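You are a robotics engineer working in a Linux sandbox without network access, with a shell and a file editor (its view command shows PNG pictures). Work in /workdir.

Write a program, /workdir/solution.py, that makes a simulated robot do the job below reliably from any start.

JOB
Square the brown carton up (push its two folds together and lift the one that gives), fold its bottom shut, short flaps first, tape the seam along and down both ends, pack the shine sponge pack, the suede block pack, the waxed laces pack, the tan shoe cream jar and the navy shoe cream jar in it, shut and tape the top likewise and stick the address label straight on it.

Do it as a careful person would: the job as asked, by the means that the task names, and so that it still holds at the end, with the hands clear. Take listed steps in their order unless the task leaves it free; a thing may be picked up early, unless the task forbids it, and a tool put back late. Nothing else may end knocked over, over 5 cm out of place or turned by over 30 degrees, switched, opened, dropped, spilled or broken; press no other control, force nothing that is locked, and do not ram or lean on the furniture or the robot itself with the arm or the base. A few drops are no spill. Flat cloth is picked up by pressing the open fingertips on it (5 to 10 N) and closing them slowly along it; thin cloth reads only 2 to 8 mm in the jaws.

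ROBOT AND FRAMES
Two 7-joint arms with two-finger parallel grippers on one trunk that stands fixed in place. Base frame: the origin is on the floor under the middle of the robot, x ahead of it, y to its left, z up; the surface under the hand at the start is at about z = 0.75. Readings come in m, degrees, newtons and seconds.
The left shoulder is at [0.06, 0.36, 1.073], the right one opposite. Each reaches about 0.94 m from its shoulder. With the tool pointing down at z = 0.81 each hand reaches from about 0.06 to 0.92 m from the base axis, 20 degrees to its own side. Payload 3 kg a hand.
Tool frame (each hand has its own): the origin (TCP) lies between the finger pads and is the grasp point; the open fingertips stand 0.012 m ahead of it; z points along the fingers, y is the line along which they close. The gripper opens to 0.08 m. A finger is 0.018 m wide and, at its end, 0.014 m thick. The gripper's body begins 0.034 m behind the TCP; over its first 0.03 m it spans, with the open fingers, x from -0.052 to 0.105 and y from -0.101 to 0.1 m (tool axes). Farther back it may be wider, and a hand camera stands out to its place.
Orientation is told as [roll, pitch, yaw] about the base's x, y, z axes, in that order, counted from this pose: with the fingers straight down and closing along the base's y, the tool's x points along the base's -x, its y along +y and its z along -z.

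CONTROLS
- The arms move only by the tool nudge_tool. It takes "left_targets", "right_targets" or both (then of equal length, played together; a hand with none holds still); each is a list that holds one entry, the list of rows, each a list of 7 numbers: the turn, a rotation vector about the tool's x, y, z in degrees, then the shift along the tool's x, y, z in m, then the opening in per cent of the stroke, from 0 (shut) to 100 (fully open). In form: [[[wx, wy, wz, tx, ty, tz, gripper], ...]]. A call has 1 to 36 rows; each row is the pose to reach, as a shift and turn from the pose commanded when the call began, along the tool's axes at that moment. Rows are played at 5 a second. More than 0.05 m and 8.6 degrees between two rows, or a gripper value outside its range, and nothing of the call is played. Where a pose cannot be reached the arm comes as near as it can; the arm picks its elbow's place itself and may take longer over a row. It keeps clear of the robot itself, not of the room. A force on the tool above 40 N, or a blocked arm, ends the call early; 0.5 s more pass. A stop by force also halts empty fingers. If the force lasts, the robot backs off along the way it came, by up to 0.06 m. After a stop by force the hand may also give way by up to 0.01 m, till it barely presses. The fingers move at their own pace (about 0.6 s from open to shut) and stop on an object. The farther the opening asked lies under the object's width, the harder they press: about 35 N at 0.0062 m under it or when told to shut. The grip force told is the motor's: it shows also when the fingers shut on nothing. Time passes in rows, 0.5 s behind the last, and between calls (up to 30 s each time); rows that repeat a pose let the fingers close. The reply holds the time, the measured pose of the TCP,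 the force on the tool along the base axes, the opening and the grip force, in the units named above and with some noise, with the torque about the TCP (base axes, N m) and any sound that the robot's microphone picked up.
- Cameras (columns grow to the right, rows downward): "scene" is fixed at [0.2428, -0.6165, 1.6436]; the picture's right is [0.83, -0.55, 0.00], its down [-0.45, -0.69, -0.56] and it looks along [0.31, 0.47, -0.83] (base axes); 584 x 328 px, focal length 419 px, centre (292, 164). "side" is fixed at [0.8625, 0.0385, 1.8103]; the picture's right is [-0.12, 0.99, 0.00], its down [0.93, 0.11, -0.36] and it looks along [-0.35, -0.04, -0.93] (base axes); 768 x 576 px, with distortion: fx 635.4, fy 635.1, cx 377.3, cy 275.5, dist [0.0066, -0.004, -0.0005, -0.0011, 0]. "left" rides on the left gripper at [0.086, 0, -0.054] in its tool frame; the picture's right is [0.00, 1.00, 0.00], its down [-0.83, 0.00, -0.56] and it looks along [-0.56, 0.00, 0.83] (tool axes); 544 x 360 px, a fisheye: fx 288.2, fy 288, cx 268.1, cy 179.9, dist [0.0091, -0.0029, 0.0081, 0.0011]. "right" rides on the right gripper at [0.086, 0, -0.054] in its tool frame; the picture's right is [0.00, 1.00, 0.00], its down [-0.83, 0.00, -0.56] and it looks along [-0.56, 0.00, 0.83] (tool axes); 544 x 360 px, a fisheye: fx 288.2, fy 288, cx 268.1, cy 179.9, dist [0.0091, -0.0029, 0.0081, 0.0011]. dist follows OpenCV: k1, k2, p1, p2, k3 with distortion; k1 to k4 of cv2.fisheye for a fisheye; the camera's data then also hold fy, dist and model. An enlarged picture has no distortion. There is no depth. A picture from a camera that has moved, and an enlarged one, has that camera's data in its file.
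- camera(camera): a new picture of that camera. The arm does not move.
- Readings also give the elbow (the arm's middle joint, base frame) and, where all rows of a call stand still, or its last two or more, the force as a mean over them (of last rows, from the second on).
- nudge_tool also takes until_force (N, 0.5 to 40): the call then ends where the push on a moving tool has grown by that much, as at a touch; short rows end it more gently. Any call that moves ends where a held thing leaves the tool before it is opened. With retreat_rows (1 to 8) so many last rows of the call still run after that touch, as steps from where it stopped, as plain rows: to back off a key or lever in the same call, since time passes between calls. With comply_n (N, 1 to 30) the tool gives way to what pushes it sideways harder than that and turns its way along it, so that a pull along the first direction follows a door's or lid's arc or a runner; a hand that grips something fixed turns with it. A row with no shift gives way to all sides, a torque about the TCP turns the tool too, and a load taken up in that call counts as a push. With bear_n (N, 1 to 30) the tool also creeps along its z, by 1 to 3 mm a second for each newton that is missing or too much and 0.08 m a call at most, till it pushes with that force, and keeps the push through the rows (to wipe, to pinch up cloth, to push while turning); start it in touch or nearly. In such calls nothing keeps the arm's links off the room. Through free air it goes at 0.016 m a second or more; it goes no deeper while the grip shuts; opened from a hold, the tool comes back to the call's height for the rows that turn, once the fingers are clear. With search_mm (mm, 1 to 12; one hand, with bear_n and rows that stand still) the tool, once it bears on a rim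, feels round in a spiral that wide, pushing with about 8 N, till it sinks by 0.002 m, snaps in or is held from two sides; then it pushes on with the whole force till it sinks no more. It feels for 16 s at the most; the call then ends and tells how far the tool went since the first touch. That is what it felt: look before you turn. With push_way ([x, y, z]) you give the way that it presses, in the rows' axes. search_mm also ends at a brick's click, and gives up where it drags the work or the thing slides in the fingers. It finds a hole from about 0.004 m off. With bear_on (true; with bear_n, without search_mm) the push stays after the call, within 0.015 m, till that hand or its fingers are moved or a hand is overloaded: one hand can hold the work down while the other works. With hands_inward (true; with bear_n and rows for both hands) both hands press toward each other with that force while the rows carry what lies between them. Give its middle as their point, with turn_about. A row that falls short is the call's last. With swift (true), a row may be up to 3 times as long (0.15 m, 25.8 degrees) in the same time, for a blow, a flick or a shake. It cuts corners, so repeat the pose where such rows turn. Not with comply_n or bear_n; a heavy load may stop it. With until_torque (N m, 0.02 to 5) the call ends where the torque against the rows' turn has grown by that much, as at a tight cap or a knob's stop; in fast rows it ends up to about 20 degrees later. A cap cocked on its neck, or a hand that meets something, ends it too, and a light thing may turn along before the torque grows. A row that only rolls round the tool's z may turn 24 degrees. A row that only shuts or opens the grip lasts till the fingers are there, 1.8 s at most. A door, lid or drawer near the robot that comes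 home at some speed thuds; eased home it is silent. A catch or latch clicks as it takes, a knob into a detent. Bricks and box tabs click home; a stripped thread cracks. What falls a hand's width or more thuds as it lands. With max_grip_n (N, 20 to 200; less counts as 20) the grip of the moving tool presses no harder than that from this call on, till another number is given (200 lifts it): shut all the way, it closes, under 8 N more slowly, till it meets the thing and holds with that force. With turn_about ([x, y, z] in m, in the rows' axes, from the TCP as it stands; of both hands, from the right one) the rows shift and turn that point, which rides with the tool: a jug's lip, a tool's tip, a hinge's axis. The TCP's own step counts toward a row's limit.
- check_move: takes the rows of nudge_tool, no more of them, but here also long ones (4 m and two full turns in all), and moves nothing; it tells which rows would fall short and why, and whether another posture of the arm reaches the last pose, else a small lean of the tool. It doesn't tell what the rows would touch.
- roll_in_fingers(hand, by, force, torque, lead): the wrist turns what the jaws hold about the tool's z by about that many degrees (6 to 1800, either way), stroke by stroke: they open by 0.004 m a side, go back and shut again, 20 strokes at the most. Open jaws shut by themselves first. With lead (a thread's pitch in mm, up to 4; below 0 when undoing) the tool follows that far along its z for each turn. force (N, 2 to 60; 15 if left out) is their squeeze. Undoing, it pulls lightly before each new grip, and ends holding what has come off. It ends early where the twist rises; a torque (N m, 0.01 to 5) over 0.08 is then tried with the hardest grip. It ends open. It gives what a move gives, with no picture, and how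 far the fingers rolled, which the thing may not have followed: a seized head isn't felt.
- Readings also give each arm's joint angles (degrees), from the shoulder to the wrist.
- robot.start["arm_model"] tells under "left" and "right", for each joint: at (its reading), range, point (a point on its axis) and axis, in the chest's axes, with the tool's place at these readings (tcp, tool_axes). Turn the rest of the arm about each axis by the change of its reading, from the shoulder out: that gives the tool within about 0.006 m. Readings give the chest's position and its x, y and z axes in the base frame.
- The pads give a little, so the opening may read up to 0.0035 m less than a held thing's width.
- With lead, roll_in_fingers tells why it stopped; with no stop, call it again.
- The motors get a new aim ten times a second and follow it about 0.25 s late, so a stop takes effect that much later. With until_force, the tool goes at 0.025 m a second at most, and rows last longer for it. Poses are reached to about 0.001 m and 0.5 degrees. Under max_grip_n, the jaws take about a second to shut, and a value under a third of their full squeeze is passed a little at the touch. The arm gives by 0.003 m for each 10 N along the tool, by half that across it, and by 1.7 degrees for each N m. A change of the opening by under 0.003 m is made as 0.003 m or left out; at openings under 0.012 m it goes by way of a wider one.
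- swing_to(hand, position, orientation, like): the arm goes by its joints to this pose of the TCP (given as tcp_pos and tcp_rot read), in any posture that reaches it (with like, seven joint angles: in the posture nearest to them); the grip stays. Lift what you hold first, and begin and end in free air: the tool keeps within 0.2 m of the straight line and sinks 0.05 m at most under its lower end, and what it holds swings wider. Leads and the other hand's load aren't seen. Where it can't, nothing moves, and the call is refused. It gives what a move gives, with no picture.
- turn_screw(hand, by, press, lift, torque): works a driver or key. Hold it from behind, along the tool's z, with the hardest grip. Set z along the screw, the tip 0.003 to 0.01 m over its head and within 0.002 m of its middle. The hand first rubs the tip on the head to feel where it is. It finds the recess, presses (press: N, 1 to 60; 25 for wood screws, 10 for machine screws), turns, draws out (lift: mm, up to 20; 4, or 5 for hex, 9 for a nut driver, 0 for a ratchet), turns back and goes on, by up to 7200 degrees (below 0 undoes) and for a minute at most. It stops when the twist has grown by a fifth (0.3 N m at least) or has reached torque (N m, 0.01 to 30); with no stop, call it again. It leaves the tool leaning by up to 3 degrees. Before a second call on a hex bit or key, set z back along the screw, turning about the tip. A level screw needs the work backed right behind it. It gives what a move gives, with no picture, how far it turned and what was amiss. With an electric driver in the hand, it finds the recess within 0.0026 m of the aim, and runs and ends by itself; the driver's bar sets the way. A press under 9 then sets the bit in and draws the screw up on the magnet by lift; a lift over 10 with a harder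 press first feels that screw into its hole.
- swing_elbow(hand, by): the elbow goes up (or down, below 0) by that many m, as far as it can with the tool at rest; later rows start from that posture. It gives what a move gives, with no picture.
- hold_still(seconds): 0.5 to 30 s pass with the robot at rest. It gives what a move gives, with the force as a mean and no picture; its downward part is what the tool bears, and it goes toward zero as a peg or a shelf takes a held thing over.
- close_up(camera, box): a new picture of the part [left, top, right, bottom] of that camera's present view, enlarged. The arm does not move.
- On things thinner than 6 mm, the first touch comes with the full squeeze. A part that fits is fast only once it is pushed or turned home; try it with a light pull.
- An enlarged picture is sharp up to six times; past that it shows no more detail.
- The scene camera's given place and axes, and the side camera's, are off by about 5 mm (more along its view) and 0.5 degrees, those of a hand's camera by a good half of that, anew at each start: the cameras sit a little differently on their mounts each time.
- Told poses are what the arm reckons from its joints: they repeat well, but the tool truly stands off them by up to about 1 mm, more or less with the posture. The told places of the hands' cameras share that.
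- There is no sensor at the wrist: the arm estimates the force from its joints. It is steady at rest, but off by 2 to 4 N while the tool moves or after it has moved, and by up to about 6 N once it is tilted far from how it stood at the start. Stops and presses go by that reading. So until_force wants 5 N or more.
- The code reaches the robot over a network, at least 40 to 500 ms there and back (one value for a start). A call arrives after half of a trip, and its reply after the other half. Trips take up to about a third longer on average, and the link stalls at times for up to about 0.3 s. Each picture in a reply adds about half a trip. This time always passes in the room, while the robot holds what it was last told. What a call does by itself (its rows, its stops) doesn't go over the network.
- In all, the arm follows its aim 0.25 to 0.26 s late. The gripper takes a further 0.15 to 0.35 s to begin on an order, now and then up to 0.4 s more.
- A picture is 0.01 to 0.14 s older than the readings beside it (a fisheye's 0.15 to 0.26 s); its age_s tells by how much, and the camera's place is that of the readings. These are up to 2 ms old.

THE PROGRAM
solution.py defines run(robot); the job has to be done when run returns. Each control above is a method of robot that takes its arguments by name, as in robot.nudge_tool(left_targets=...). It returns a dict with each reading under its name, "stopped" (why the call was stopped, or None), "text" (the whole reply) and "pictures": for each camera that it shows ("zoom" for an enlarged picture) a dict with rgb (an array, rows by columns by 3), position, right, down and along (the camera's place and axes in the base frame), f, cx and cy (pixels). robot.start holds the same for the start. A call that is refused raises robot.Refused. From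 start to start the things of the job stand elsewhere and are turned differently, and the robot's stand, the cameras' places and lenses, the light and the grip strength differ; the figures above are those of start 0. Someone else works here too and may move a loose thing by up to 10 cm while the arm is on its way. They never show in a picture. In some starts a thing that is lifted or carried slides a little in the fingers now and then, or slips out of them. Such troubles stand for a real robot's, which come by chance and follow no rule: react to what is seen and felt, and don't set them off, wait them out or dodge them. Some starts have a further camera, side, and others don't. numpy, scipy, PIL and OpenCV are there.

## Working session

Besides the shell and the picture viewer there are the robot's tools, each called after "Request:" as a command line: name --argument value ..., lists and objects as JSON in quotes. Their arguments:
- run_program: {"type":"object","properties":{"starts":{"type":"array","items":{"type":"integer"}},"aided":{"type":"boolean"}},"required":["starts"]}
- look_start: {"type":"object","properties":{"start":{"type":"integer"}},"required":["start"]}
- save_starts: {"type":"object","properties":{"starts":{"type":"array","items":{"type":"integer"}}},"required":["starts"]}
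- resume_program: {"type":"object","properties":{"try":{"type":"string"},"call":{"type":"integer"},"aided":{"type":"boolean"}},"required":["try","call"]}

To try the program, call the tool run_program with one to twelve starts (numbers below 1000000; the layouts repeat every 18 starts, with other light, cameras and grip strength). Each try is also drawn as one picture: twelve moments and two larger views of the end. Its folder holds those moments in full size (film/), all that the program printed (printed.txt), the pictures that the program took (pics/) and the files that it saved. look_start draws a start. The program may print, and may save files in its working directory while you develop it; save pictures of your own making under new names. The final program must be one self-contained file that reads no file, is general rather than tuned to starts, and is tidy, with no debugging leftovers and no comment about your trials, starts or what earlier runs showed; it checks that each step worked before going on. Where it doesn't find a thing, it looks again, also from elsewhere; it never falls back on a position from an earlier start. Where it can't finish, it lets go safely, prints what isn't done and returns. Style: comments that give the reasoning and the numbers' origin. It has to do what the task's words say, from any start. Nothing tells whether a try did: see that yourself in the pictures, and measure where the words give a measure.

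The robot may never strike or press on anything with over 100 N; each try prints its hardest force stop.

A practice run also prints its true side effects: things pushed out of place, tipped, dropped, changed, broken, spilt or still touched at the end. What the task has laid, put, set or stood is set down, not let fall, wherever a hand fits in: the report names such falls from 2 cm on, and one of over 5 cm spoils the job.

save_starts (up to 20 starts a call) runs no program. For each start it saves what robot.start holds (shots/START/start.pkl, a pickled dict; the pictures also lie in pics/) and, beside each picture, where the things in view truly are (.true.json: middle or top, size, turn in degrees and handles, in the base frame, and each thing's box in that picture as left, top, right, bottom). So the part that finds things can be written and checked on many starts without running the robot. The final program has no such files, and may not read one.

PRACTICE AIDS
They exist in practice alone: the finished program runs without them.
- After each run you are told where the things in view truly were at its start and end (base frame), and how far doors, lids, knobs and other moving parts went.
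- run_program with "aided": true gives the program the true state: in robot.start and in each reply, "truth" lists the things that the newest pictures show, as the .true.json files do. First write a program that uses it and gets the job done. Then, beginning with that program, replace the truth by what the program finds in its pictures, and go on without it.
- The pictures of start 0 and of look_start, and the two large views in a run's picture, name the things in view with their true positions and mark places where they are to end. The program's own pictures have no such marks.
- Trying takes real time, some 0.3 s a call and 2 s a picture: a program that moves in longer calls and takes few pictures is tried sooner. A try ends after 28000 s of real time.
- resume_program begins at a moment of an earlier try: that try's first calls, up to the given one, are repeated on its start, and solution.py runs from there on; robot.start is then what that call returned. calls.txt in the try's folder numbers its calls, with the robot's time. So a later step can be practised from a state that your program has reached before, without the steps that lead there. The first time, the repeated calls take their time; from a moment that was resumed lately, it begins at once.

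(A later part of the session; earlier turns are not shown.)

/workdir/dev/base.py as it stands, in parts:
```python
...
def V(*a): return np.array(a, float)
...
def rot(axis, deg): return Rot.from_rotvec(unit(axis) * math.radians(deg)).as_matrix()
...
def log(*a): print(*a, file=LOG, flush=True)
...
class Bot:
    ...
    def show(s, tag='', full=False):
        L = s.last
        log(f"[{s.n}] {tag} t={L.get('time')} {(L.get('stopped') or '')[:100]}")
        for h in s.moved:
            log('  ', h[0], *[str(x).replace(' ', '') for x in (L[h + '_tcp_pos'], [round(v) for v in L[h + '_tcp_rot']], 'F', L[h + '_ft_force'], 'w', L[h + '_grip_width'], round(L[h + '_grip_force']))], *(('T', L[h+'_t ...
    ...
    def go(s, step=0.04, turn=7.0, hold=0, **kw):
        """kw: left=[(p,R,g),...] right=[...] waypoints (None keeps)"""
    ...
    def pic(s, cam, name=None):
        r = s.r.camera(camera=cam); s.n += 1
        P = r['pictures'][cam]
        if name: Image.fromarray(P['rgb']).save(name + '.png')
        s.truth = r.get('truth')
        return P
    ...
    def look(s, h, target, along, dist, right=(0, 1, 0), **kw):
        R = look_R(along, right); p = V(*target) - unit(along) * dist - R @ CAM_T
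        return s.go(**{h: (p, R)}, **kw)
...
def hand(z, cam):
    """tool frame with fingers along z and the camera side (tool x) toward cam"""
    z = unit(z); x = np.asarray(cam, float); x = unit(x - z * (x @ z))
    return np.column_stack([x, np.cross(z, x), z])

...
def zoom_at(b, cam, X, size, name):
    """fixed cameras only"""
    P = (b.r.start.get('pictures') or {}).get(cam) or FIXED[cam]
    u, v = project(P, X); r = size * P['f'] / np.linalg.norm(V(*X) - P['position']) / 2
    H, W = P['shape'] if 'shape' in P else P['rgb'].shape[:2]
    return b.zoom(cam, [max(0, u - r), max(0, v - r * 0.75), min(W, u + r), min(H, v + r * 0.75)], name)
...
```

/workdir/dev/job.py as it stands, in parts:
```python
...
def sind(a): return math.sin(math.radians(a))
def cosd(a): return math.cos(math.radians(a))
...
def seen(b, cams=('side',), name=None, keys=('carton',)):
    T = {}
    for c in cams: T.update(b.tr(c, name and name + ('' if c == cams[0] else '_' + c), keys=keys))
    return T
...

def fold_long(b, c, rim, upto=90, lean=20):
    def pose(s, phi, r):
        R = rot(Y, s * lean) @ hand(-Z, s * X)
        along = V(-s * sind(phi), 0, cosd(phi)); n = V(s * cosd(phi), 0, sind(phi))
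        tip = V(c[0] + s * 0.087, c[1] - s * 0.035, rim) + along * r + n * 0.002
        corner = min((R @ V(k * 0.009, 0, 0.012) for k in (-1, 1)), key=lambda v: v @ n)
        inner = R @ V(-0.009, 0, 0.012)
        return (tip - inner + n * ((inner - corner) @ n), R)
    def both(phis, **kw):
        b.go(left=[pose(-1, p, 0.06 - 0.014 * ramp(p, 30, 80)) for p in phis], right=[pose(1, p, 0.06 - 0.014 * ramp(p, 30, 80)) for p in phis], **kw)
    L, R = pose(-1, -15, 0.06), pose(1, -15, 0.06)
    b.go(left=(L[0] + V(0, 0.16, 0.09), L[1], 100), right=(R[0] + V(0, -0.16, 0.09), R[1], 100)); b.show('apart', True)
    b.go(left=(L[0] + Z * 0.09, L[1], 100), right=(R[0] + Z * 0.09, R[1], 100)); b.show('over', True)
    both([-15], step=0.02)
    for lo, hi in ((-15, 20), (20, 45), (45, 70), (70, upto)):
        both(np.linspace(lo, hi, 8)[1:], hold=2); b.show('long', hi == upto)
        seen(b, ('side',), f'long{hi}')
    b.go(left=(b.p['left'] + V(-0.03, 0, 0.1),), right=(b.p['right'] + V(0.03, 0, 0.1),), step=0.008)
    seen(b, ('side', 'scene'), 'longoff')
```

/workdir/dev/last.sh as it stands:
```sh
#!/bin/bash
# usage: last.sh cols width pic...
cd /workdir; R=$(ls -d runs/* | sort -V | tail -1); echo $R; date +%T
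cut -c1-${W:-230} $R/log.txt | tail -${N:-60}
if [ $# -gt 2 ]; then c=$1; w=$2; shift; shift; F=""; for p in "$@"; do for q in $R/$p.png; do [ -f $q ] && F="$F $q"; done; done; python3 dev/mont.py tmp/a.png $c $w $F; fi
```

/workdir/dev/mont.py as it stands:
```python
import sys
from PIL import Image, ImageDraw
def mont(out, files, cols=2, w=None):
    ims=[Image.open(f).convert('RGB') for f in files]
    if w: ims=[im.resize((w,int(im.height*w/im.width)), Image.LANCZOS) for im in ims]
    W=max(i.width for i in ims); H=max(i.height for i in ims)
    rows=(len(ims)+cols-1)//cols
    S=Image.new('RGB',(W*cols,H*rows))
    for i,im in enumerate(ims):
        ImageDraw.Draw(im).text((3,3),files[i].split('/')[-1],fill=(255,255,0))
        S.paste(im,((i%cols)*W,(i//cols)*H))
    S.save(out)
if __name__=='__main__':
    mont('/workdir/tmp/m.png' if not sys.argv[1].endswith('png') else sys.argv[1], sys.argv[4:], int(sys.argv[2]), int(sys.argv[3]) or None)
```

Request:
resume_program --try "runs/020_start0" --call 41 --aided true

```text
start 0: the program ran to its end; ended at 327 s after 34 calls; force stops 0; side effects: none; picture: runs/025_start0/film.png
truly, at the start (base frame, m): brown carton middle [0.531, 0.048, 0.752], turned -90.0 degrees; shine sponge pack middle [0.551, 0.28, 0.777], turned -97.0 degrees; brown carton inside top [0.487, 0.048, 0.838], turned -90.0 degrees; suede block pack middle [0.553, 0.385, 0.772], turned -1.0 degrees; waxed laces pack middle [0.443, 0.245, 0.77], turned -4.0 degrees; tan shoe cream jar middle [0.434, 0.404, 0.779], turned -94.0 degrees; navy shoe cream jar middle [0.428, 0.324, 0.779], turned -94.0 degrees; address label middle [0.522, -0.466, 0.834], turned -86.0 degrees; order board middle [0.496, 0.324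, 0.754], turned -94.0 degrees; brown carton back wall middle [0.532, -0.122, 0.762], turned to 178.0 degrees (shut 90.0, open 0.0); brown carton back top flap middle [0.626, -0.121, 0.762], turned to 0.0 degrees (shut 90.0, open 0.0); brown carton back bottom flap middle [0.438, -0.122, 0.762], turned to 0.0 degrees (shut 90.0, open 0.0); red tape gun middle [0.585, -0.304, 0.788], turned 4.0 degrees; brown carton front top flap middle [0.625, 0.049, 0.752], turned to 0.0 degrees (shut 90.0, open 0.0); brown carton left bottom flap middle [0.441, 0.083, 0.759], turned to 0.0 degrees (shut 90.0, open 0.0); brown carton left wall middle [0.531, 0.083, 0.759], turned to 2.0 degrees (shut 90.0, open 0.0)
truly, at the end (base frame, m): brown carton middle [0.482, -0.027, 0.886], turned -88.0 degrees; shine sponge pack middle [0.608, 0.288, 0.777], turned -53.0 degrees; brown carton inside top [0.569, -0.025, 0.931], turned -88.0 degrees; suede block pack middle [0.553, 0.385, 0.772], turned -1.0 degrees; waxed laces pack middle [0.443, 0.245, 0.77], turned -4.0 degrees; tan shoe cream jar middle [0.434, 0.404, 0.779], turned -94.0 degrees; navy shoe cream jar middle [0.428, 0.324, 0.779], turned -94.0 degrees; address label middle [0.522, -0.466, 0.834], turned -86.0 degrees; brown carton right bottom flap middle [0.572, -0.106, 0.94], turned to 80.8 degrees (shut 90.0, open 0.0); brown carton left bottom flap middle [0.565, 0.054, 0.944], turned to 75.6 degrees (shut 90.0, open 0.0); brown carton right wall middle [0.572, -0.148, 0.886], turned to 88.7 degrees (shut 90.0, open 0.0); brown carton left wall middle [0.565, 0.095, 0.886], turned to 88.7 degrees (shut 90.0, open 0.0); brown carton back bottom flap middle [0.655, -0.026, 0.98], turned to 0.2 degrees (shut 90.0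, open 0.0); brown carton front bottom flap middle [0.482, -0.027, 0.98], turned to 0.1 degrees (shut 90.0, open 0.0); brown carton back wall middle [0.655, -0.026, 0.886], turned to 91.3 degrees (shut 90.0, open 0.0); brown carton right top flap middle [0.572, -0.148, 0.797], turned to -0.1 degrees (shut 90.0, open 0.0)
truly, parts that move: brown carton back wall turns from 90 (shut) to 0 (open) degrees: 178 at the start, 90.3 to 178 on the way, 91.3 at the end; brown carton back top flap turns from 90 (shut) to 0 (open) degrees: 0 at the start, 0 to 0 on the way, 0 at the end; brown carton back bottom flap turns from 90 (shut) to 0 (open) degrees: 0 at the start, 0 to 0.2 on the way, 0.2 at the end; brown carton front top flap turns from 90 (shut) to 0 (open) degrees: 0 at the start, 0 to 0 on the way, 0 at the end; brown carton left bottom flap turns from 90 (shut) to 0 (open) degrees: 0 at the start, -0.2 to 125.2 on the way, 75.6 at the end; brown carton left wall turns from 90 (shut) to 0 (open) degrees: 2 at the start, 2 to 89.7 on the way, 88.7 at the end; brown carton right bottom flap turns from 90 (shut) to 0 (open) degrees: -0.1 at the start, -0.1 to 133.9 on the way, 80.8 at the end; brown carton front bottom flap turns from 90 (shut) to 0 (open) degrees: 0.1 at the start, 0.1 to 0.1 on the way, 0.1 at the end
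```

```bash
cd /workdir; W=200 dev/last.sh
```

```text
runs/025_start0
08:06:12
[4] truth: right bot=133.7; left bot=119.3
after 1
[6] truth: left bot=67.3; right bot=75.9
[8] truth: right bot=133.9; left bot=122.1
after 5
[10] truth: left bot=73.1; right bot=80.8
[12] truth: right bot=133.3; left bot=124.1
after 15
[14] truth: right bot=80.8; left bot=74.9
[16] truth: right bot=132.7; left bot=124.1
after 30
[18] truth: right bot=80.8; left bot=75.0
[20] truth: right bot=131.0; left bot=124.5
after 60
[22] truth: right bot=80.8; left bot=75.3
[24] truth: right bot=131.6; left bot=125.1
after 60
[26] truth: right bot=80.8; left bot=75.6
```

```bash
cd /workdir; tail -3 runs/024_start0/calls.txt; python3 - <<'E'
import re
s=open('dev/job.py').read()
s=s.replace("def fold_long(b, c, rim, upto=90, lean=20):","def fold_long(b, c, rim, upto=90, lean={-1: -35, 1: -5}):").replace("R = rot(Y, s * lean) @","R = rot(Y, lean[s]) @")
s=s.replace("""        corner = min((R @ V(k * 0.009, 0, 0.012) for k in (-1, 1)), key=lambda v: v @ n)""","""        corner = min((R @ V(k * 0.009, 0, 0.012) for k in (-1, 1)), key=lambda v: v @ n)""")
open('dev/job.py','w').write(s)
E
cat > dev/e20.py <<'E'
def main(robot, b):
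    b.go(left=(b.p['left'] + V(0, 0.05, 0.1),), right=(b.p['right'] + V(0, -0.05, 0.1),))
    fold_long(b, V(0.5695, -0.0215, 0), 0.9365)
E
cat dev/base.py dev/job.py dev/e20.py > solution.py; cat dev/e10.py dev/e11.py dev/e12.py | head -80
```

```text
70 192.3 s camera
71 195.5 s nudge_tool
72 196.0 s camera
def main(robot, b):
    K = ('gun', 'tape', 'label')
    a = math.radians(4)
    f = V(math.cos(a), math.sin(a), 0); e = np.cross(Z, f)
    H = V(0.493, -0.328, 0.788)
    P = H + f * 0.042
    t = math.radians(15)
    R = hand(f * math.sin(t) - Z * math.cos(t), -f)
    b.go(left=[(b.p['left'] + V(0, 0.01, 0),), (b.p['left'] + V(0, 0.04, 0.25),)], right=(b.p['right'] + Z * 0.05,))
    b.go(right=[(P + Z * 0.12, R, 55)]); b.show('above', True)
    b.go(right=(P + Z * 0.02,), step=0.02); b.show('down')
    b.go(right=(P + Z * 0.02, R, 0), hold=3); b.show('shut')
    P = P + e * 0.028
    b.go(right=(P + Z * 0.02,), step=0.007); b.show('slid')
    b.go(right=[(P + Z * 0.02, R, 40)] * 4 + [(P + Z * 0.001,)], step=0.005); b.show('deep')
    b.tr('side', 's0', keys=K)
    b.go(right=(P + Z * 0.001, R, 0), hold=4); b.show('shut', True)
    b.go(right=(P + Z * 0.05,), step=0.01, hold=3); b.show('lift', True)
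    b.tr('side', 's1', keys=K)
    b.tr('scene', 'c1', keys=K)
    b.go(right=(P + Z * 0.25,), hold=3); b.show('lift', True)
    log(b.last['text'])
    b.tr('scene', 'c2', keys=K)
    log([t for t in b.truth if 'gun' in t['name'] or 'tape' in t['name']])
def main(robot, b):
    K = ('gun', 'tape')
    b.g['right'] = 0
    p, R = gunpose(V(0.62, -0.15, 0.90), Y, 0)
    R1 = R @ rot(Z, 180)
    b.go(right=[(V(0.62, -0.2, 1.1), R1)], left=(V(0.5, 0.4, 1.1), DOWN)); b.show('pitch', True)
    b.go(right=[(V(0.62, -0.2, 1.1), R1 @ rot(Z, -90)), (p, R)]); b.show('roll', True)
    b.tr('scene', 'c1', keys=K)
    b.go(right=gunpose(V(0.62, -0.15, 0.775), Y, 0), hold=3); b.show('low', True)
    b.look('left', (0.62, -0.1, 0.78), (-0.35, -0.8, -0.5), 0.36, right=(1, 0, 0)); b.show('look', True)
    b.pic('left', 'l1')
    b.go(right=gunpose(V(0.62, -0.15, 0.755), Y, 0), until_force=6); b.show('touch', True)
    b.tr('side', 's1', keys=K)
    b.zoom('scene', [260, 150, 400, 250], 'z1')
    p0 = b.p['right'].copy()
    for i, d in enumerate((0.03, 0.08)):
        b.go(right=(p0 + Y * d,), step=0.005, hold=3); b.show('roll', True)
        b.tr('side', keys=K)
        b.zoom('scene', [260, 150, 400, 250], f'z{i+2}')
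    b.pic('left', 'l2')
    log([t for t in b.truth if 'gun' in t['name'] or 'tape' in t['name']])
def main(robot, b):
    K = ('gun', 'tape')
    b.g['right'] = 0
    zoom_at(b, 'side', (0.62, -0.1, 0.75), 0.25, 'z0')
    b.go(right=(b.p['right'] - Z * 0.003,), step=0.001, hold=3); b.show('press', True)
    p0 = b.p['right'].copy()
    for i, d in enumerate((0.03, 0.08)):
        b.go(right=(p0 + Y * d,), step=0.005, hold=3); b.show('roll', True)
        zoom_at(b, 'side', (0.62, -0.1, 0.75), 0.25, f'z{i+1}')
    b.go(right=(b.p['right'] + Z * 0.04,), step=0.005, hold=3); b.show('up', True)
    zoom_at(b, 'side', (0.62, -0.1, 0.75), 0.25, 'z3')
```

Request:
resume_program --try "runs/024_start0" --call 72 --aided true

```text
start 0: the program ran to its end; ended at 227 s after 15 calls; force stops 0; side effects: none; picture: runs/026_start0/film.png
truly, at the start (base frame, m): brown carton middle [0.531, 0.048, 0.752], turned -90.0 degrees; shine sponge pack middle [0.551, 0.28, 0.777], turned -97.0 degrees; brown carton inside top [0.487, 0.048, 0.838], turned -90.0 degrees; suede block pack middle [0.553, 0.385, 0.772], turned -1.0 degrees; waxed laces pack middle [0.443, 0.245, 0.77], turned -4.0 degrees; tan shoe cream jar middle [0.434, 0.404, 0.779], turned -94.0 degrees; navy shoe cream jar middle [0.428, 0.324, 0.779], turned -94.0 degrees; address label middle [0.522, -0.466, 0.834], turned -86.0 degrees; order board middle [0.496, 0.324, 0.754], turned -94.0 degrees; brown carton back wall middle [0.532, -0.122, 0.762], turned to 178.0 degrees (shut 90.0, open 0.0); brown carton back top flap middle [0.626, -0.121, 0.762], turned to 0.0 degrees (shut 90.0, open 0.0); brown carton back bottom flap middle [0.438, -0.122, 0.762], turned to 0.0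 degrees (shut 90.0, open 0.0); red tape gun middle [0.585, -0.304, 0.788], turned 4.0 degrees; brown carton front top flap middle [0.625, 0.049, 0.752], turned to 0.0 degrees (shut 90.0, open 0.0); brown carton left bottom flap middle [0.441, 0.083, 0.759], turned to 0.0 degrees (shut 90.0, open 0.0); brown carton left wall middle [0.531, 0.083, 0.759], turned to 2.0 degrees (shut 90.0, open 0.0)
truly, at the end (base frame, m): brown carton middle [0.479, -0.02, 0.886], turned -90.0 degrees; shine sponge pack middle [0.608, 0.288, 0.777], turned -53.0 degrees; brown carton inside top [0.566, -0.02, 0.931], turned -90.0 degrees; suede block pack middle [0.553, 0.385, 0.772], turned -1.0 degrees; waxed laces pack middle [0.443, 0.245, 0.77], turned -4.0 degrees; tan shoe cream jar middle [0.434, 0.404, 0.779], turned -94.0 degrees; navy shoe cream jar middle [0.428, 0.324, 0.779], turned -94.0 degrees; address label middle [0.522, -0.466, 0.834], turned -86.0 degrees; brown carton back bottom flap middle [0.622, -0.025, 0.968], turned to 45.3 degrees (shut 90.0, open 0.0); brown carton front bottom flap middle [0.509, -0.02, 0.968], turned to 44.2 degrees (shut 90.0, open 0.0); brown carton right bottom flap middle [0.567, -0.101, 0.93], turned to 94.2 degrees (shut 90.0, open 0.0); brown carton left bottom flap middle [0.565, 0.056, 0.93], turned to 94.9 degrees (shut 90.0, open 0.0); brown carton back wall middle [0.653, -0.025, 0.886], turned to 91.7 degrees (shut 90.0, open 0.0); brown carton left wall middle [0.566, 0.099, 0.886], turned to 88.3 degrees (shut 90.0, open 0.0); brown carton right wall middle [0.566, -0.144, 0.886], turned to 88.3 degrees (shut 90.0, open 0.0); brown carton back top flap middle [0.653, -0.025, 0.793], turned to -0.6 degrees (shut 90.0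, open 0.0)
truly, parts that move: brown carton back wall turns from 90 (shut) to 0 (open) degrees: 178 at the start, 90.6 to 178 on the way, 91.7 at the end; brown carton back top flap turns from 90 (shut) to 0 (open) degrees: 0 at the start, -1.1 to 0 on the way, -0.6 at the end; brown carton back bottom flap turns from 90 (shut) to 0 (open) degrees: 0 at the start, 0 to 85.8 on the way, 45.3 at the end; brown carton front top flap turns from 90 (shut) to 0 (open) degrees: 0 at the start, 0 to 3.3 on the way, 3.3 at the end; brown carton left bottom flap turns from 90 (shut) to 0 (open) degrees: 0 at the start, 0 to 159.9 on the way, 94.9 at the end; brown carton left wall turns from 90 (shut) to 0 (open) degrees: 2 at the start, 2 to 89.4 on the way, 88.3 at the end; brown carton right bottom flap turns from 90 (shut) to 0 (open) degrees: 73 at the start, 73 to 158.3 on the way, 94.2 at the end; brown carton right wall turns from 90 (shut) to 0 (open) degrees: 89.4 at the start, 88.3 to 89.4 on the way, 88.3 at the end
```

```bash
cd /workdir; W=200 dev/last.sh 2 600 long20 long90 longoff longoff_scene abort_side abort_scene
```

```text
runs/026_start0
08:13:34
[2] apart t=203.6 
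   l [0.4511,0.174,1.0883] [0,-35,0] F [1.7,2.5,1.2] w 0.08 0 T [-0.21, 0.49, -0.2] q [-13, -44, 46, 159, 30, 26, 8]
   r [0.6816,-0.216,1.0957] [0,5,-180] F [0.9,0.4,2.1] w 0.08 0 T [-0.14, 0.13, -0.03] q [-14, 14, 30, 100, -9, 63, -161]
[3] over t=206.0 
   l [0.4507,0.0138,1.0883] [0,-35,0] F [-1.4,1.4,0.0] w 0.08 0 T [-0.08, 0.0, -0.07] q [-26, -42, 70, 141, 27, 31, 27]
   r [0.6817,-0.056,1.0956] [0,5,-180] F [1.1,-0.3,2.0] w 0.08 0 T [0.01, 0.1, -0.11] q [1, 26, 32, 85, -17, 70, -144]
[5] long t=210.5 
   l [0.4852,0.0134,0.9985] [0,-35,-1] F [-9.1,2.6,3.5] w 0.08 0
   r [0.6481,-0.0582,1.0069] [0,5,180] F [7.9,-0.7,1.9] w 0.08 0
[6] truth: C@[0.483, -0.02, 0.886] yaw-91.0 tilt90; front bot=17.1; back bot=17.2; left bot=95.0; right bot=94.2; back wall=91.0; left wall=89.0; right wall=89.0; front top=0.7
[7] long t=213.8 
   l [0.506,0.0131,0.9849] [0,-35,0] F [-3.6,0.4,8.8] w 0.08 0
   r [0.6281,-0.0569,0.9933] [0,5,180] F [5.3,0.7,6.5] w 0.08 0
[8] truth: C@[0.481, -0.02, 0.886] yaw-91.0 tilt90; front bot=43.8; back bot=39.6; left bot=95.0; right bot=94.2; back wall=91.0; left wall=89.0; right wall=89.0; front top=2.0
[9] long t=217.2 
   l [0.5131,0.0132,0.9687] [0,-35,0] F [2.6,1.1,12.2] w 0.08 0
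   r [0.6191,-0.0559,0.9723] [0,5,-180] F [-0.9,0.2,12.1] w 0.08 0
[10] truth: C@[0.479, -0.02, 0.886] yaw-91.0 tilt90; back bot=63.1; front bot=66.4; left bot=95.0; right bot=94.2; back wall=91.0; left wall=89.0; right wall=89.0; front top=3.3
[11] long t=220.5 
   l [0.5159,0.0136,0.9578] [0,-35,0] F [4.3,1.3,10.7] w 0.08 0 T [-0.11, 0.32, -0.18] q [-62, -34, 106, 138, 28, 9, 28]
   r [0.6173,-0.0559,0.9544] [0,5,-180] F [-2.7,-1.8,10.2] w 0.08 0 T [-0.02, 0.16, 0.09] q [0, 24, 32, 110, -20, 47, -138]
[12] truth: C@[0.48, -0.02, 0.886] yaw-91.0 tilt90; back bot=85.8; front bot=83.9; right bot=94.2; left bot=94.9; back wall=91.0; right wall=89.0; left wall=89.0; back top=-1.1
[14] truth: C@[0.479, -0.02, 0.886] yaw-90.0 tilt90; back bot=45.3; front bot=44.2; right bot=94.2; left bot=94.9; back wall=91.7; right wall=88.3; left wall=88.3; back top=-0.6
[15] truth: C@[0.479, -0.02, 0.886] yaw-90.0 tilt90; back bot=45.3; front bot=44.2; right bot=94.2; left bot=94.9; back wall=91.7; left wall=88.3; right wall=88.3; back top=-0.6
```

View /workdir/tmp/a.png

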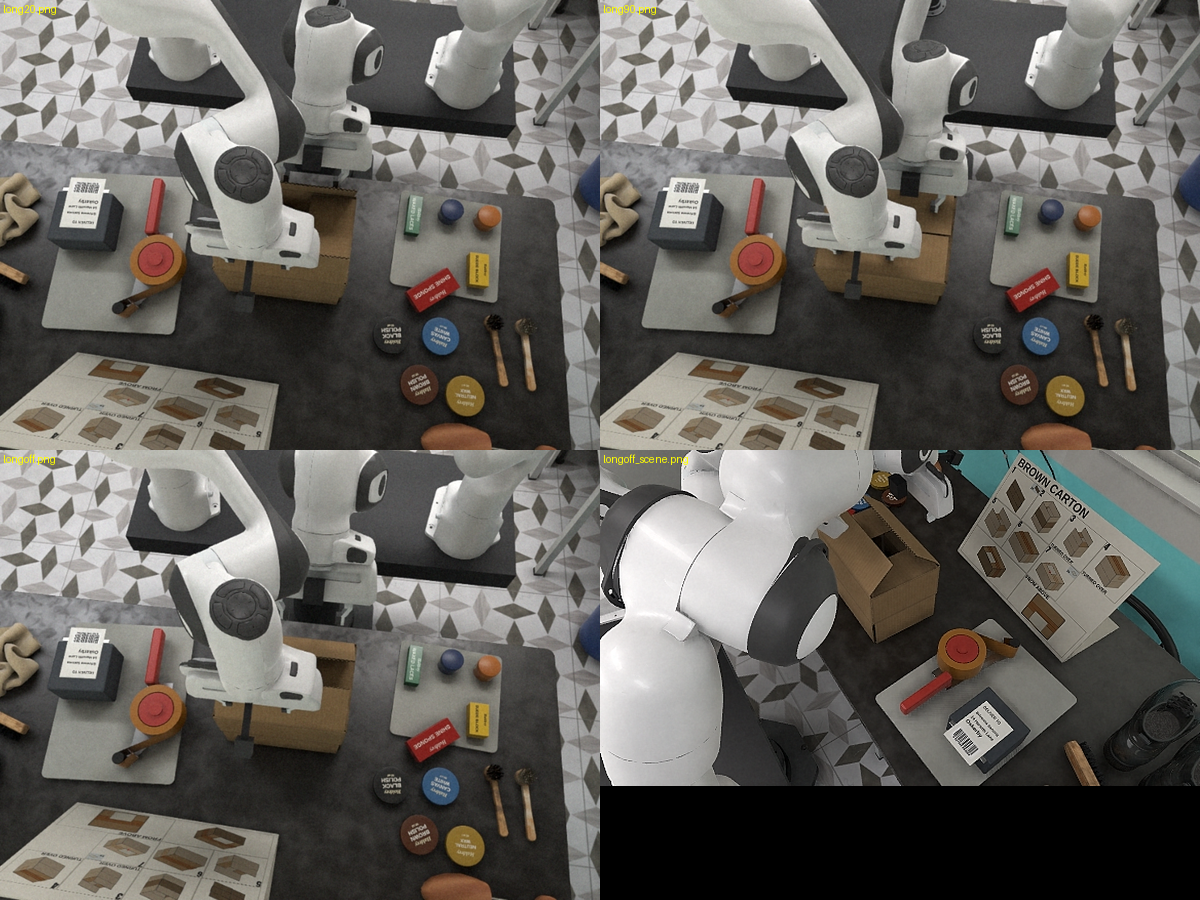

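```bash
cd /workdir; tail -1 runs/026_start0/calls.txt; cat >> dev/job.py <<'E'

_t = math.radians(15)
GR = hand(X * math.sin(_t) - Z * math.cos(_t), -X)      # tool axes in the gun's frame
GP = V(-0.191, 0.031, 0.0)                                # TCP from the roller's middle, gun frame
def gunpose(roller, travel, lean):
    """lean>0: handle toward the travel direction"""
    ax = -Z * math.cos(math.radians(lean)) - travel * math.sin(math.radians(lean))
    up = np.cross(Z, travel)
    G = np.column_stack([ax, np.cross(up, ax), up])
    return (V(*roller) + G @ GP, G @ GR)
def take_gun(b, H, yaw):
    f = V(cosd(yaw), sind(yaw), 0); e = np.cross(Z, f)
    P = H + f * 0.042
    R = hand(f * sind(15) - Z * cosd(15), -f)
    b.go(right=[(P + Z * 0.25, R, 55), (P + Z * 0.1,)])
    b.go(right=(P + Z * 0.02,), step=0.02)
    b.go(right=(P + Z * 0.02, R, 0), hold=3); b.show('shut')
    P = P + e * 0.028
    b.go(right=(P + Z * 0.02,), step=0.007)
    b.go(right=[(P + Z * 0.02, R, 40)] * 4 + [(P + Z * 0.001,)], step=0.005)
    b.go(right=(P + Z * 0.001, R, 0), hold=4); b.show('shut')
    b.go(right=[(P + Z * 0.05,)], step=0.01); b.go(right=(P + Z * 0.25,)); b.show('lift', True)
E
cat > dev/e21.py <<'E'
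def main(robot, b):
    c = V(0.566, -0.022, 0); top = 0.9385
    b.go(left=(b.p['left'] + V(0, 0.2, 0.05),), right=(b.p['right'] + V(-0.05, -0.25, 0.03),))
    take_gun(b, V(0.493, -0.328, 0.788), 4)
    p, R = gunpose(V(c[0], -0.25, 0.90), Y, 0)
    R1 = R @ rot(Z, 180)
    b.go(right=[(V(0.58, -0.36, 1.12), R1)]); b.show('pitch', True)
    b.go(right=[(V(0.58, -0.36, 1.12), R1 @ rot(Z, -90)), (V(0.58, -0.33, 1.1), R), gunpose(V(c[0], -0.2, 0.89), Y, -25)]); b.show('roll', True)
    RL = rot(X, -25) @ hand(-Z, Y)
    tip = V(c[0], c[1] + 0.06, top)
    b.go(left=[(tip + V(0, 0.1, 0.18), RL, 100), (tip + Z * 0.08,)]); b.show('over', True)
    b.go(left=(tip + Z * 0.02,), step=0.006, hold=2); b.show('press'); seen(b, ('side',))
    b.go(left=(tip + Z * 0.013,), step=0.002, hold=2); b.show('press'); seen(b, ('side', 'scene'), 'held', keys=('carton', 'gun'))
    b.pic('left', 'l0'); b.pic('right', 'r0')
E
cat dev/base.py dev/job.py dev/e21.py > solution.py
```

```text
87 226.7 s camera
```

Request:
resume_program --try "runs/026_start0" --call 87 --aided true

```text
start 0: the program ran to its end; ended at 281 s after 20 calls; force stops 0; side effects: gun is still touched; carton back bottom is still touched; carton front bottom is still touched; picture: runs/027_start0/film.png
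truly, at the start (base frame, m): brown carton middle [0.531, 0.048, 0.752], turned -90.0 degrees; shine sponge pack middle [0.551, 0.28, 0.777], turned -97.0 degrees; brown carton inside top [0.487, 0.048, 0.838], turned -90.0 degrees; suede block pack middle [0.553, 0.385, 0.772], turned -1.0 degrees; waxed laces pack middle [0.443, 0.245, 0.77], turned -4.0 degrees; tan shoe cream jar middle [0.434, 0.404, 0.779], turned -94.0 degrees; navy shoe cream jar middle [0.428, 0.324, 0.779], turned -94.0 degrees; address label middle [0.522, -0.466, 0.834], turned -86.0 degrees; order board middle [0.496, 0.324, 0.754], turned -94.0 degrees; brown carton back wall middle [0.532, -0.122, 0.762], turned to 178.0 degrees (shut 90.0, open 0.0); brown carton back top flap middle [0.626, -0.121, 0.762], turned to 0.0 degrees (shut 90.0, open 0.0); brown carton back bottom flap middle [0.438, -0.122, 0.762], turned to 0.0 degrees (shut 90.0, open 0.0); red tape gun middle [0.585, -0.304, 0.788], turned 4.0 degrees; brown carton front top flap middle [0.625, 0.049, 0.752], turned to 0.0 degrees (shut 90.0, open 0.0); brown carton left bottom flap middle [0.441, 0.083, 0.759], turned to 0.0 degrees (shut 90.0, open 0.0); brown carton left wall middle [0.531, 0.083, 0.759], turned to 2.0 degrees (shut 90.0, open 0.0)
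truly, at the end (base frame, m): brown carton middle [0.481, -0.02, 0.886], turned -90.0 degrees; shine sponge pack middle [0.608, 0.288, 0.777], turned -53.0 degrees; brown carton inside top [0.568, -0.02, 0.931], turned -90.0 degrees; suede block pack middle [0.553, 0.385, 0.772], turned -1.0 degrees; waxed laces pack middle [0.443, 0.245, 0.77], turned -4.0 degrees; tan shoe cream jar middle [0.434, 0.404, 0.779], turned -94.0 degrees; navy shoe cream jar middle [0.428, 0.324, 0.779], turned -94.0 degrees; address label middle [0.522, -0.466, 0.834], turned -86.0 degrees; brown carton left bottom flap middle [0.567, 0.056, 0.93], turned to 94.9 degrees (shut 90.0, open 0.0); brown carton front bottom flap middle [0.524, -0.02, 0.941], turned to 85.2 degrees (shut 90.0, open 0.0); red tape gun middle [0.566, -0.304, 0.995], turned 89.0 degrees; brown carton back bottom flap middle [0.611, -0.025, 0.941], turned to 85.2 degrees (shut 90.0, open 0.0); brown carton left wall middle [0.568, 0.099, 0.886], turned to 88.3 degrees (shut 90.0, open 0.0); brown carton back wall middle [0.654, -0.025, 0.886], turned to 91.7 degrees (shut 90.0, open 0.0); brown carton right bottom flap middle [0.569, -0.101, 0.93], turned to 94.1 degrees (shut 90.0, open 0.0); brown carton left top flap middle [0.568, 0.1, 0.796], turned to -1.1 degrees (shut 90.0, open 0.0)
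truly, parts that move: brown carton back wall turns from 90 (shut) to 0 (open) degrees: 178 at the start, 91 to 178 on the way, 91.7 at the end; brown carton back top flap turns from 90 (shut) to 0 (open) degrees: 0 at the start, -1.1 to 0 on the way, -0.6 at the end; brown carton back bottom flap turns from 90 (shut) to 0 (open) degrees: 0 at the start, 0 to 85.8 on the way, 85.2 at the end; brown carton front top flap turns from 90 (shut) to 0 (open) degrees: 0 at the start, 0 to 3.3 on the way, 3.3 at the end; brown carton left bottom flap turns from 90 (shut) to 0 (open) degrees: 0 at the start, 0 to 95.1 on the way, 94.9 at the end; brown carton left wall turns from 90 (shut) to 0 (open) degrees: 2 at the start, 2 to 89 on the way, 88.3 at the end; brown carton right bottom flap turns from 90 (shut) to 0 (open) degrees: 94.3 at the start, 94.1 to 94.3 on the way, 94.1 at the end; brown carton right wall turns from 90 (shut) to 0 (open) degrees: 88.8 at the start, 88.3 to 89 on the way, 88.3 at the end
```

```bash
cd /workdir; W=220 dev/last.sh 2 600 held held_scene l0 r0 abort_side abort_scene
```

```text
runs/027_start0
08:17:16
[4] shut t=240.3 
   r [0.5343,-0.3245,0.8072] [0,-15,4] F [0.4,-1.5,3.9] w 0.0218 35
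[7] shut t=246.7 
   r [0.5325,-0.2964,0.7882] [0,-15,4] F [-4.1,-1.9,7.9] w 0.0218 35
[9] lift t=250.4 
   r [0.5324,-0.2971,1.0368] [0,-15,4] F [2.8,-1.5,-3.1] w 0.0218 35 T [-0.02, 0.76, 0.04] q [-30, -20, 39, 146, 20, 37, -10]
[10] pitch t=254.2 
   r [0.5797,-0.3596,1.1185] [0,-75,0] F [2.4,0.1,-2.1] w 0.0218 35 T [-0.08, 0.74, 0.17] q [-70, -61, 72, 149, 146, 38, -97]
[12] roll t=267.2 
   r [0.5656,-0.3091,1.0483] [-61,62,123] F [1.3,-0.2,-2.5] w 0.0218 35 T [-0.13, 0.46, 0.1] q [-64, -48, 76, 153, 164, 39, 83]
[13] over t=272.4 
   l [0.5662,0.038,1.0189] [0,-25,-90] F [-1.5,2.7,0.5] w 0.08 0 T [-0.17, 0.07, 0.03] q [6, 8, 23, 121, 28, 43, -81]
[14] press t=275.6 
   l [0.567,0.0389,0.9645] [0,-25,-90] F [-0.1,1.2,12.7] w 0.0796 0
[15] truth: C@[0.481, -0.02, 0.886] yaw-90.0 tilt90; left bot=94.9; front bot=76.9; back bot=77.5; left wall=88.3; back wall=91.7; right bot=94.1; left top=-1.1
[16] press t=278.1 
   l [0.5669,0.0389,0.9578] [0,-25,-90] F [0.0,0.7,13.1] w 0.079 0
[17] truth: C@[0.481, -0.02, 0.886] yaw-90.0 tilt90; left bot=94.9; front bot=84.9; red tape gun@[0.566, -0.304, 0.995] yaw89.0 tilt91; back bot=84.9; left wall=88.3; back wall=91.7; right bot=94.1; left top=-1.1
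[18] truth: C@[0.481, -0.02, 0.886] yaw-90.0 tilt90; left bot=94.9; front bot=85.1; red tape gun@[0.566, -0.304, 0.995] yaw89.0 tilt91; back bot=85.0; left wall=88.3; back wall=91.7; right bot=94.1; left top=-1.1
```

View /workdir/tmp/a.png

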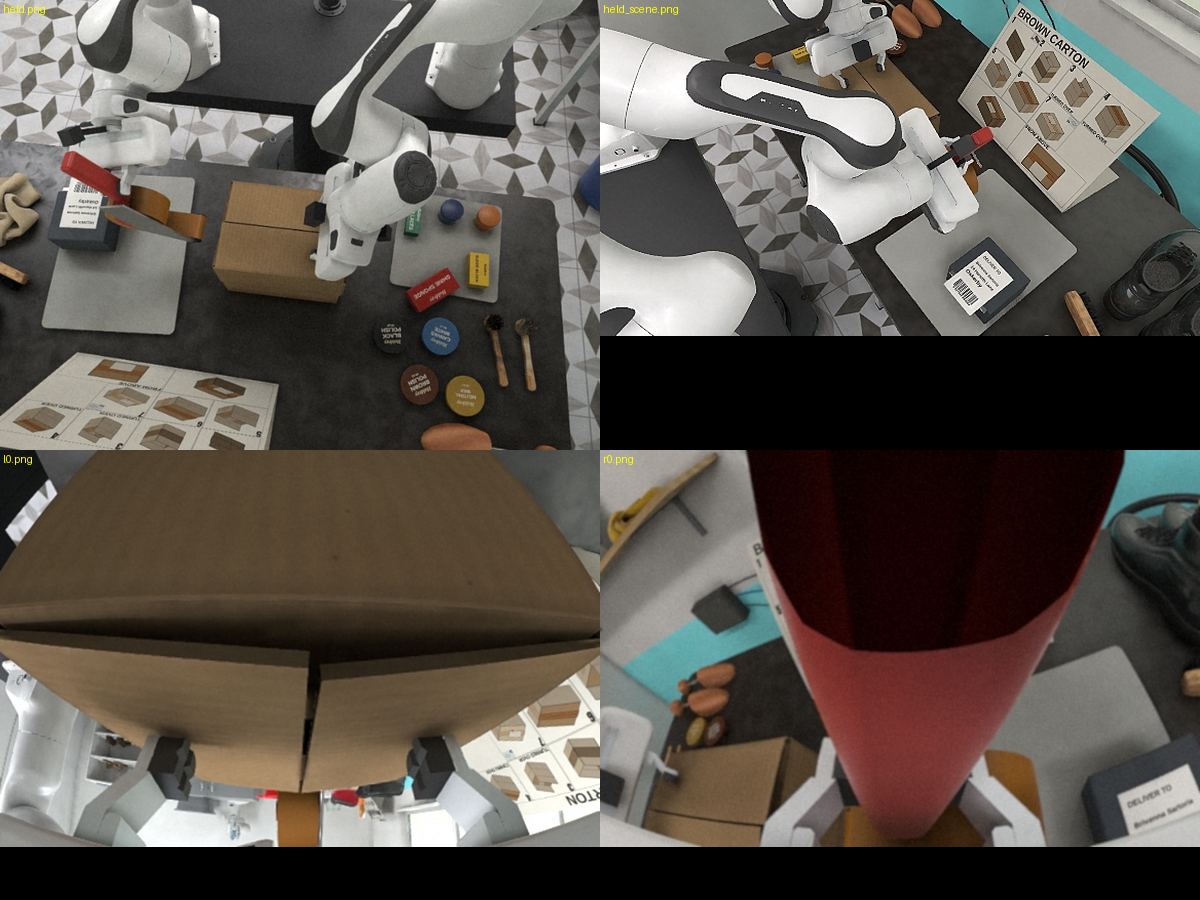

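```bash
cd /workdir; tail -1 runs/027_start0/calls.txt; cat > dev/e22.py <<'E'
def main(robot, b):
    b.g['right'] = 0
    c = V(0.568, -0.022, 0); top = 0.9385; yw = c[1] - 0.124; r = 0.014
    b.go(left=(b.p['left'] - Z * 0.009,), step=0.002, hold=2); b.show('press'); seen(b, ('side',), keys=('bottom',))
    def G(y, z, lean): return gunpose(V(c[0], y, z), Y, lean)
    def zz(n, y=None): zoom_at(b, 'side', (c[0], yw if y is None else y, top - 0.02), 0.22, n)
    b.go(right=G(yw - r - 0.01, top - 0.05, -25), step=0.02); b.show('near')
    b.go(right=G(yw - r + 0.01, top - 0.05, -25), step=0.003, until_force=8); b.show('touch', True); zz('z0')
    y0 = yw - r + 0.003
    b.go(right=G(y0, top - 0.05, -25), hold=2); b.show('pressed')
    b.go(right=G(y0, top - 0.025, -25), step=0.004); b.show('up'); zz('z1')
    b.go(right=G(y0, top - 0.002, -25), step=0.004); b.show('up')
    b.go(right=[G(yw + 0.002 - (r - 0.001) * cosd(a), top - 0.002 + (r - 0.001) * sind(a), -25) for a in range(15, 91, 15)]); b.show('corner'); zz('z2')
    z1 = top + r - 0.003
    for i, d in enumerate((0.03, 0.06, 0.09)):
        b.go(right=G(yw + d, z1, -25), step=0.005); b.show('along'); zz(f'z{3+i}', yw + 0.03)
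    seen(b, ('side', 'scene'), 'held', keys=('carton', 'gun', 'tape'))
    log([t for t in b.truth if 'tape' in t['name']])
E
cat dev/base.py dev/job.py dev/e22.py > solution.py
```

```text
107 280.4 s camera
```

Request:
resume_program --try "runs/027_start0" --call 107 --aided true

```text
start 0: the program ran to its end; ended at 306 s after 19 calls; force stops 0; side effects: gun is still touched; carton back bottom is still touched; carton front bottom is still touched; picture: runs/028_start0/film.png
truly, at the start (base frame, m): brown carton middle [0.531, 0.048, 0.752], turned -90.0 degrees; shine sponge pack middle [0.551, 0.28, 0.777], turned -97.0 degrees; brown carton inside top [0.487, 0.048, 0.838], turned -90.0 degrees; suede block pack middle [0.553, 0.385, 0.772], turned -1.0 degrees; waxed laces pack middle [0.443, 0.245, 0.77], turned -4.0 degrees; tan shoe cream jar middle [0.434, 0.404, 0.779], turned -94.0 degrees; navy shoe cream jar middle [0.428, 0.324, 0.779], turned -94.0 degrees; address label middle [0.522, -0.466, 0.834], turned -86.0 degrees; order board middle [0.496, 0.324, 0.754], turned -94.0 degrees; brown carton back wall middle [0.532, -0.122, 0.762], turned to 178.0 degrees (shut 90.0, open 0.0); brown carton back top flap middle [0.626, -0.121, 0.762], turned to 0.0 degrees (shut 90.0, open 0.0); brown carton back bottom flap middle [0.438, -0.122, 0.762], turned to 0.0 degrees (shut 90.0, open 0.0); red tape gun middle [0.585, -0.304, 0.788], turned 4.0 degrees; brown carton front top flap middle [0.625, 0.049, 0.752], turned to 0.0 degrees (shut 90.0, open 0.0); brown carton left bottom flap middle [0.441, 0.083, 0.759], turned to 0.0 degrees (shut 90.0, open 0.0); brown carton left wall middle [0.531, 0.083, 0.759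], turned to 2.0 degrees (shut 90.0, open 0.0)
truly, at the end (base frame, m): brown carton middle [0.482, -0.02, 0.886], turned -90.0 degrees; shine sponge pack middle [0.608, 0.288, 0.777], turned -53.0 degrees; brown carton inside top [0.569, -0.02, 0.931], turned -90.0 degrees; suede block pack middle [0.553, 0.385, 0.772], turned -1.0 degrees; waxed laces pack middle [0.443, 0.245, 0.77], turned -4.0 degrees; tan shoe cream jar middle [0.434, 0.404, 0.779], turned -94.0 degrees; navy shoe cream jar middle [0.428, 0.324, 0.779], turned -94.0 degrees; address label middle [0.522, -0.466, 0.834], turned -86.0 degrees; brown carton left bottom flap middle [0.568, 0.057, 0.929], turned to 95.7 degrees (shut 90.0, open 0.0); brown carton front bottom flap middle [0.525, -0.02, 0.937], turned to 90.4 degrees (shut 90.0, open 0.0); red tape gun middle [0.568, -0.16, 1.057], turned 90.0 degrees; brown carton back bottom flap middle [0.612, -0.025, 0.937], turned to 90.4 degrees (shut 90.0, open 0.0); brown carton left wall middle [0.569, 0.1, 0.886], turned to 88.2 degrees (shut 90.0, open 0.0); brown carton back wall middle [0.655, -0.025, 0.886], turned to 91.8 degrees (shut 90.0, open 0.0); brown carton right bottom flap middle [0.57, -0.101, 0.93], turned to 94.2 degrees (shut 90.0, open 0.0); brown carton left top flap middle [0.569, 0.1, 0.796], turned to -1.1 degrees (shut 90.0, open 0.0)
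truly, parts that move: brown carton back wall turns from 90 (shut) to 0 (open) degrees: 178 at the start, 91.7 to 178 on the way, 91.8 at the end; brown carton back top flap turns from 90 (shut) to 0 (open) degrees: 0 at the start, -0.6 to 0 on the way, -0.6 at the end; brown carton back bottom flap turns from 90 (shut) to 0 (open) degrees: 0 at the start, 0 to 90.4 on the way, 90.4 at the end; brown carton front top flap turns from 90 (shut) to 0 (open) degrees: 0 at the start, 0 to 1.8 on the way, 0.8 at the end; brown carton left bottom flap turns from 90 (shut) to 0 (open) degrees: 0 at the start, 0 to 95.7 on the way, 95.7 at the end; brown carton left wall turns from 90 (shut) to 0 (open) degrees: 2 at the start, 2 to 88.3 on the way, 88.2 at the end; brown carton front bottom flap turns from 90 (shut) to 0 (open) degrees: 44.2 at the start, 44.2 to 90.5 on the way, 90.4 at the end; brown carton right bottom flap turns from 90 (shut) to 0 (open) degrees: 94.2 at the start, 94.1 to 94.2 on the way, 94.2 at the end
```

```bash
cd /workdir; W=220 dev/last.sh 3 420 z0 z1 z2 z3 z4 z5 held held_scene abort_side abort_scene
```

```text
runs/028_start0
08:21:21
[1] press t=282.8 
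   l [0.5675,0.0389,0.9533] [0,-25,-90] F [-2.6,0.2,21.6] w 0.0788 0
[2] truth: left bot=94.9; front bot=90.4; back bot=90.4; right bot=94.1
[3] near t=284.6 
   r [0.5677,-0.2779,1.0486] [-61,61,122] F [1.8,-0.2,-1.3] w 0.0218 36
[4] touch t=287.0 
   r [0.5672,-0.2617,1.049] [-59,62,124] F [2.0,-7.3,-0.9] w 0.022 35 T [-0.94, 0.6, 0.23] q [-63, -67, 84, 150, 163, 36, 104]
[6] pressed t=289.2 
   r [0.5674,-0.2659,1.0493] [-61,61,122] F [3.0,-1.4,-0.6] w 0.022 35
[7] up t=291.5 
   r [0.5679,-0.266,1.0741] [-60,61,123] F [0.8,-1.9,-1.3] w 0.022 35
[9] up t=294.2 
   r [0.5674,-0.2664,1.0972] [-61,61,123] F [1.7,-1.6,-2.1] w 0.022 35
[10] corner t=296.2 
   r [0.5675,-0.2525,1.1104] [-61,60,122] F [1.7,-0.7,-1.3] w 0.0218 35
[12] along t=299.0 
   r [0.5669,-0.2324,1.1162] [-60,62,123] F [2.9,-17.1,18.5] w 0.0224 35
[14] along t=301.7 
   r [0.5672,-0.1953,1.111] [-61,61,122] F [1.8,-1.2,3.1] w 0.0218 35
[16] along t=304.4 
   r [0.5679,-0.1653,1.1107] [-61,61,122] F [0.5,-1.4,-0.4] w 0.0218 35
[18] truth: C@[0.482, -0.02, 0.886] yaw-90.0 tilt90; left bot=95.7; front bot=90.4; red tape gun@[0.568, -0.16, 1.057] yaw90.0 tilt90; back bot=90.4; left wall=88.2; back wall=91.8; right bot=94.2; left top=-1.1
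[19] truth: C@[0.482, -0.02, 0.886] yaw-90.0 tilt90; left bot=95.7; front bot=90.4; red tape gun@[0.568, -0.16, 1.057] yaw90.0 tilt90; back bot=90.4; left wall=88.2; back wall=91.8; right bot=94.2; left top=-1.1
[{'name': 'red tape gun', 'centre': [0.568, -0.16, 1.057], 'size': [0.307, 0.125, 0.058], 'yaw': 90.0, 'tilt': 90, 'foot_top_z': [0.892, 1.223], 'handles': [[0.568, -0.184, 1.149]]}]
```

View /workdir/tmp/a.png

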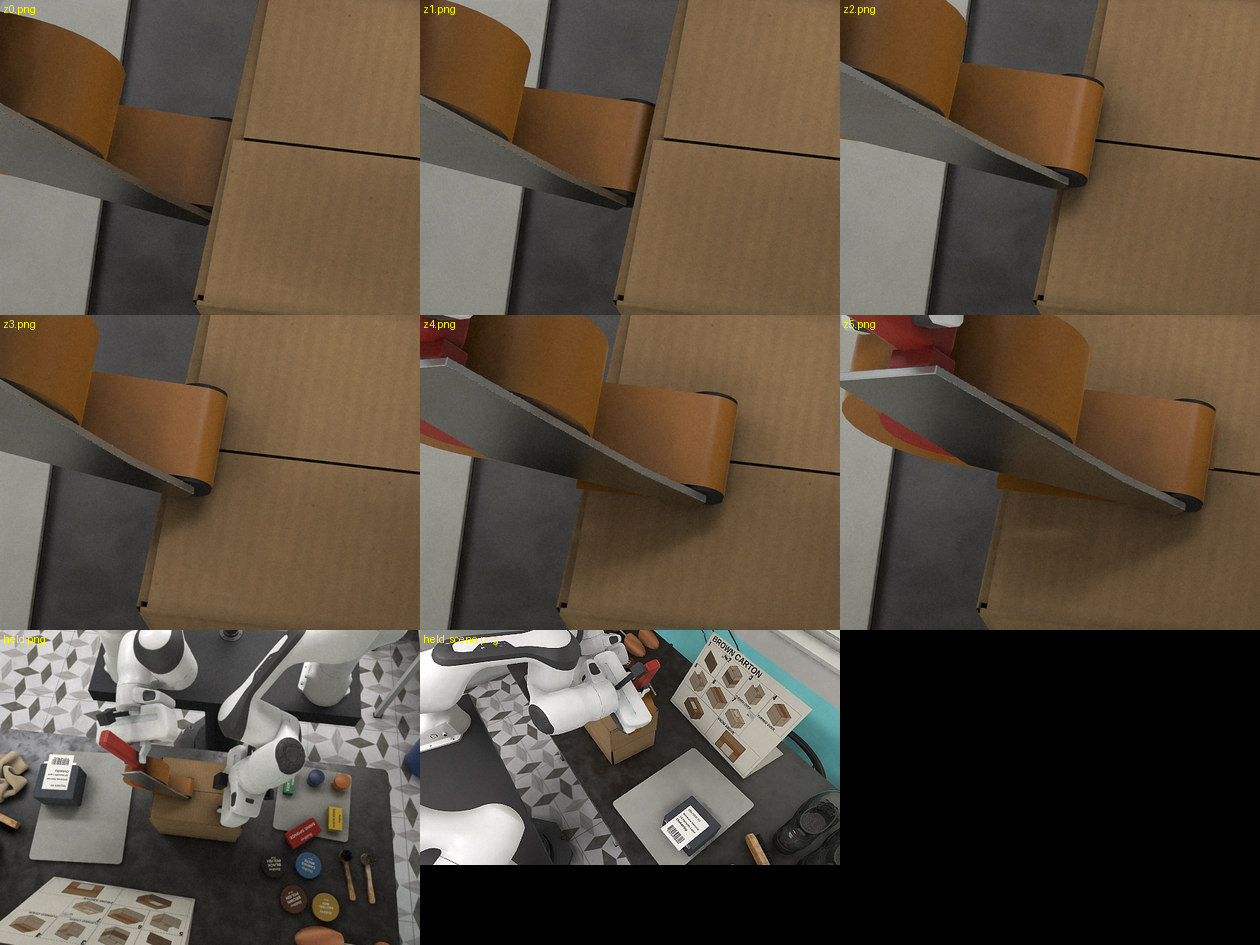

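```bash
cd /workdir; tail -1 runs/028_start0/calls.txt; cat > dev/e23.py <<'E'
def main(robot, b):
    b.g['right'] = 0
    c = V(0.568, -0.022, 0); top = 0.9385; yw = c[1] - 0.124; r = 0.014
    def G(y, z, lean): return gunpose(V(c[0], y, z), Y, lean)
    zoom_at(b, 'scene', (c[0], yw, top - 0.04), 0.25, 'z0')
    z1 = top + r - 0.003
    for d in (0.095, 0.1, 0.11):
        b.go(right=G(yw + d, z1, -25), step=0.005, hold=2); b.show('along')
    b.go(right=G(yw + 0.11, z1, 20), hold=2); b.show('lean', True)
    b.go(left=(b.p['left'] + V(0, 0.06, 0.04),), step=0.01, hold=2); b.show('off'); seen(b, ('side',), keys=('bottom',))
    b.last = b.r.hold_still(seconds=1); b.moved = ('right',); b.show('alone')
    b.go(left=(V(0.55, 0.25, 1.05),))
    zoom_at(b, 'side', (c[0], yw + 0.06, top), 0.25, 'z1')
    for dz in (0.005, 0.015, 0.03):
        b.go(right=G(yw + 0.11, z1 + dz, 20), step=0.004, hold=2); b.show('up'); seen(b, ('side',), keys=('bottom',))
    zoom_at(b, 'side', (c[0], yw + 0.06, top), 0.25, 'z2')
    zoom_at(b, 'scene', (c[0], yw + 0.03, top - 0.02), 0.25, 'z3')
    b.look('left', (c[0], yw + 0.09, top), (-0.6, -0.6, -0.4), 0.26, right=(0.7, -0.7, 0)); b.show('look', True)
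    b.pic('left', 'l0')
E
cat dev/base.py dev/job.py dev/e23.py > solution.py
```

```text
126 306.2 s camera
```

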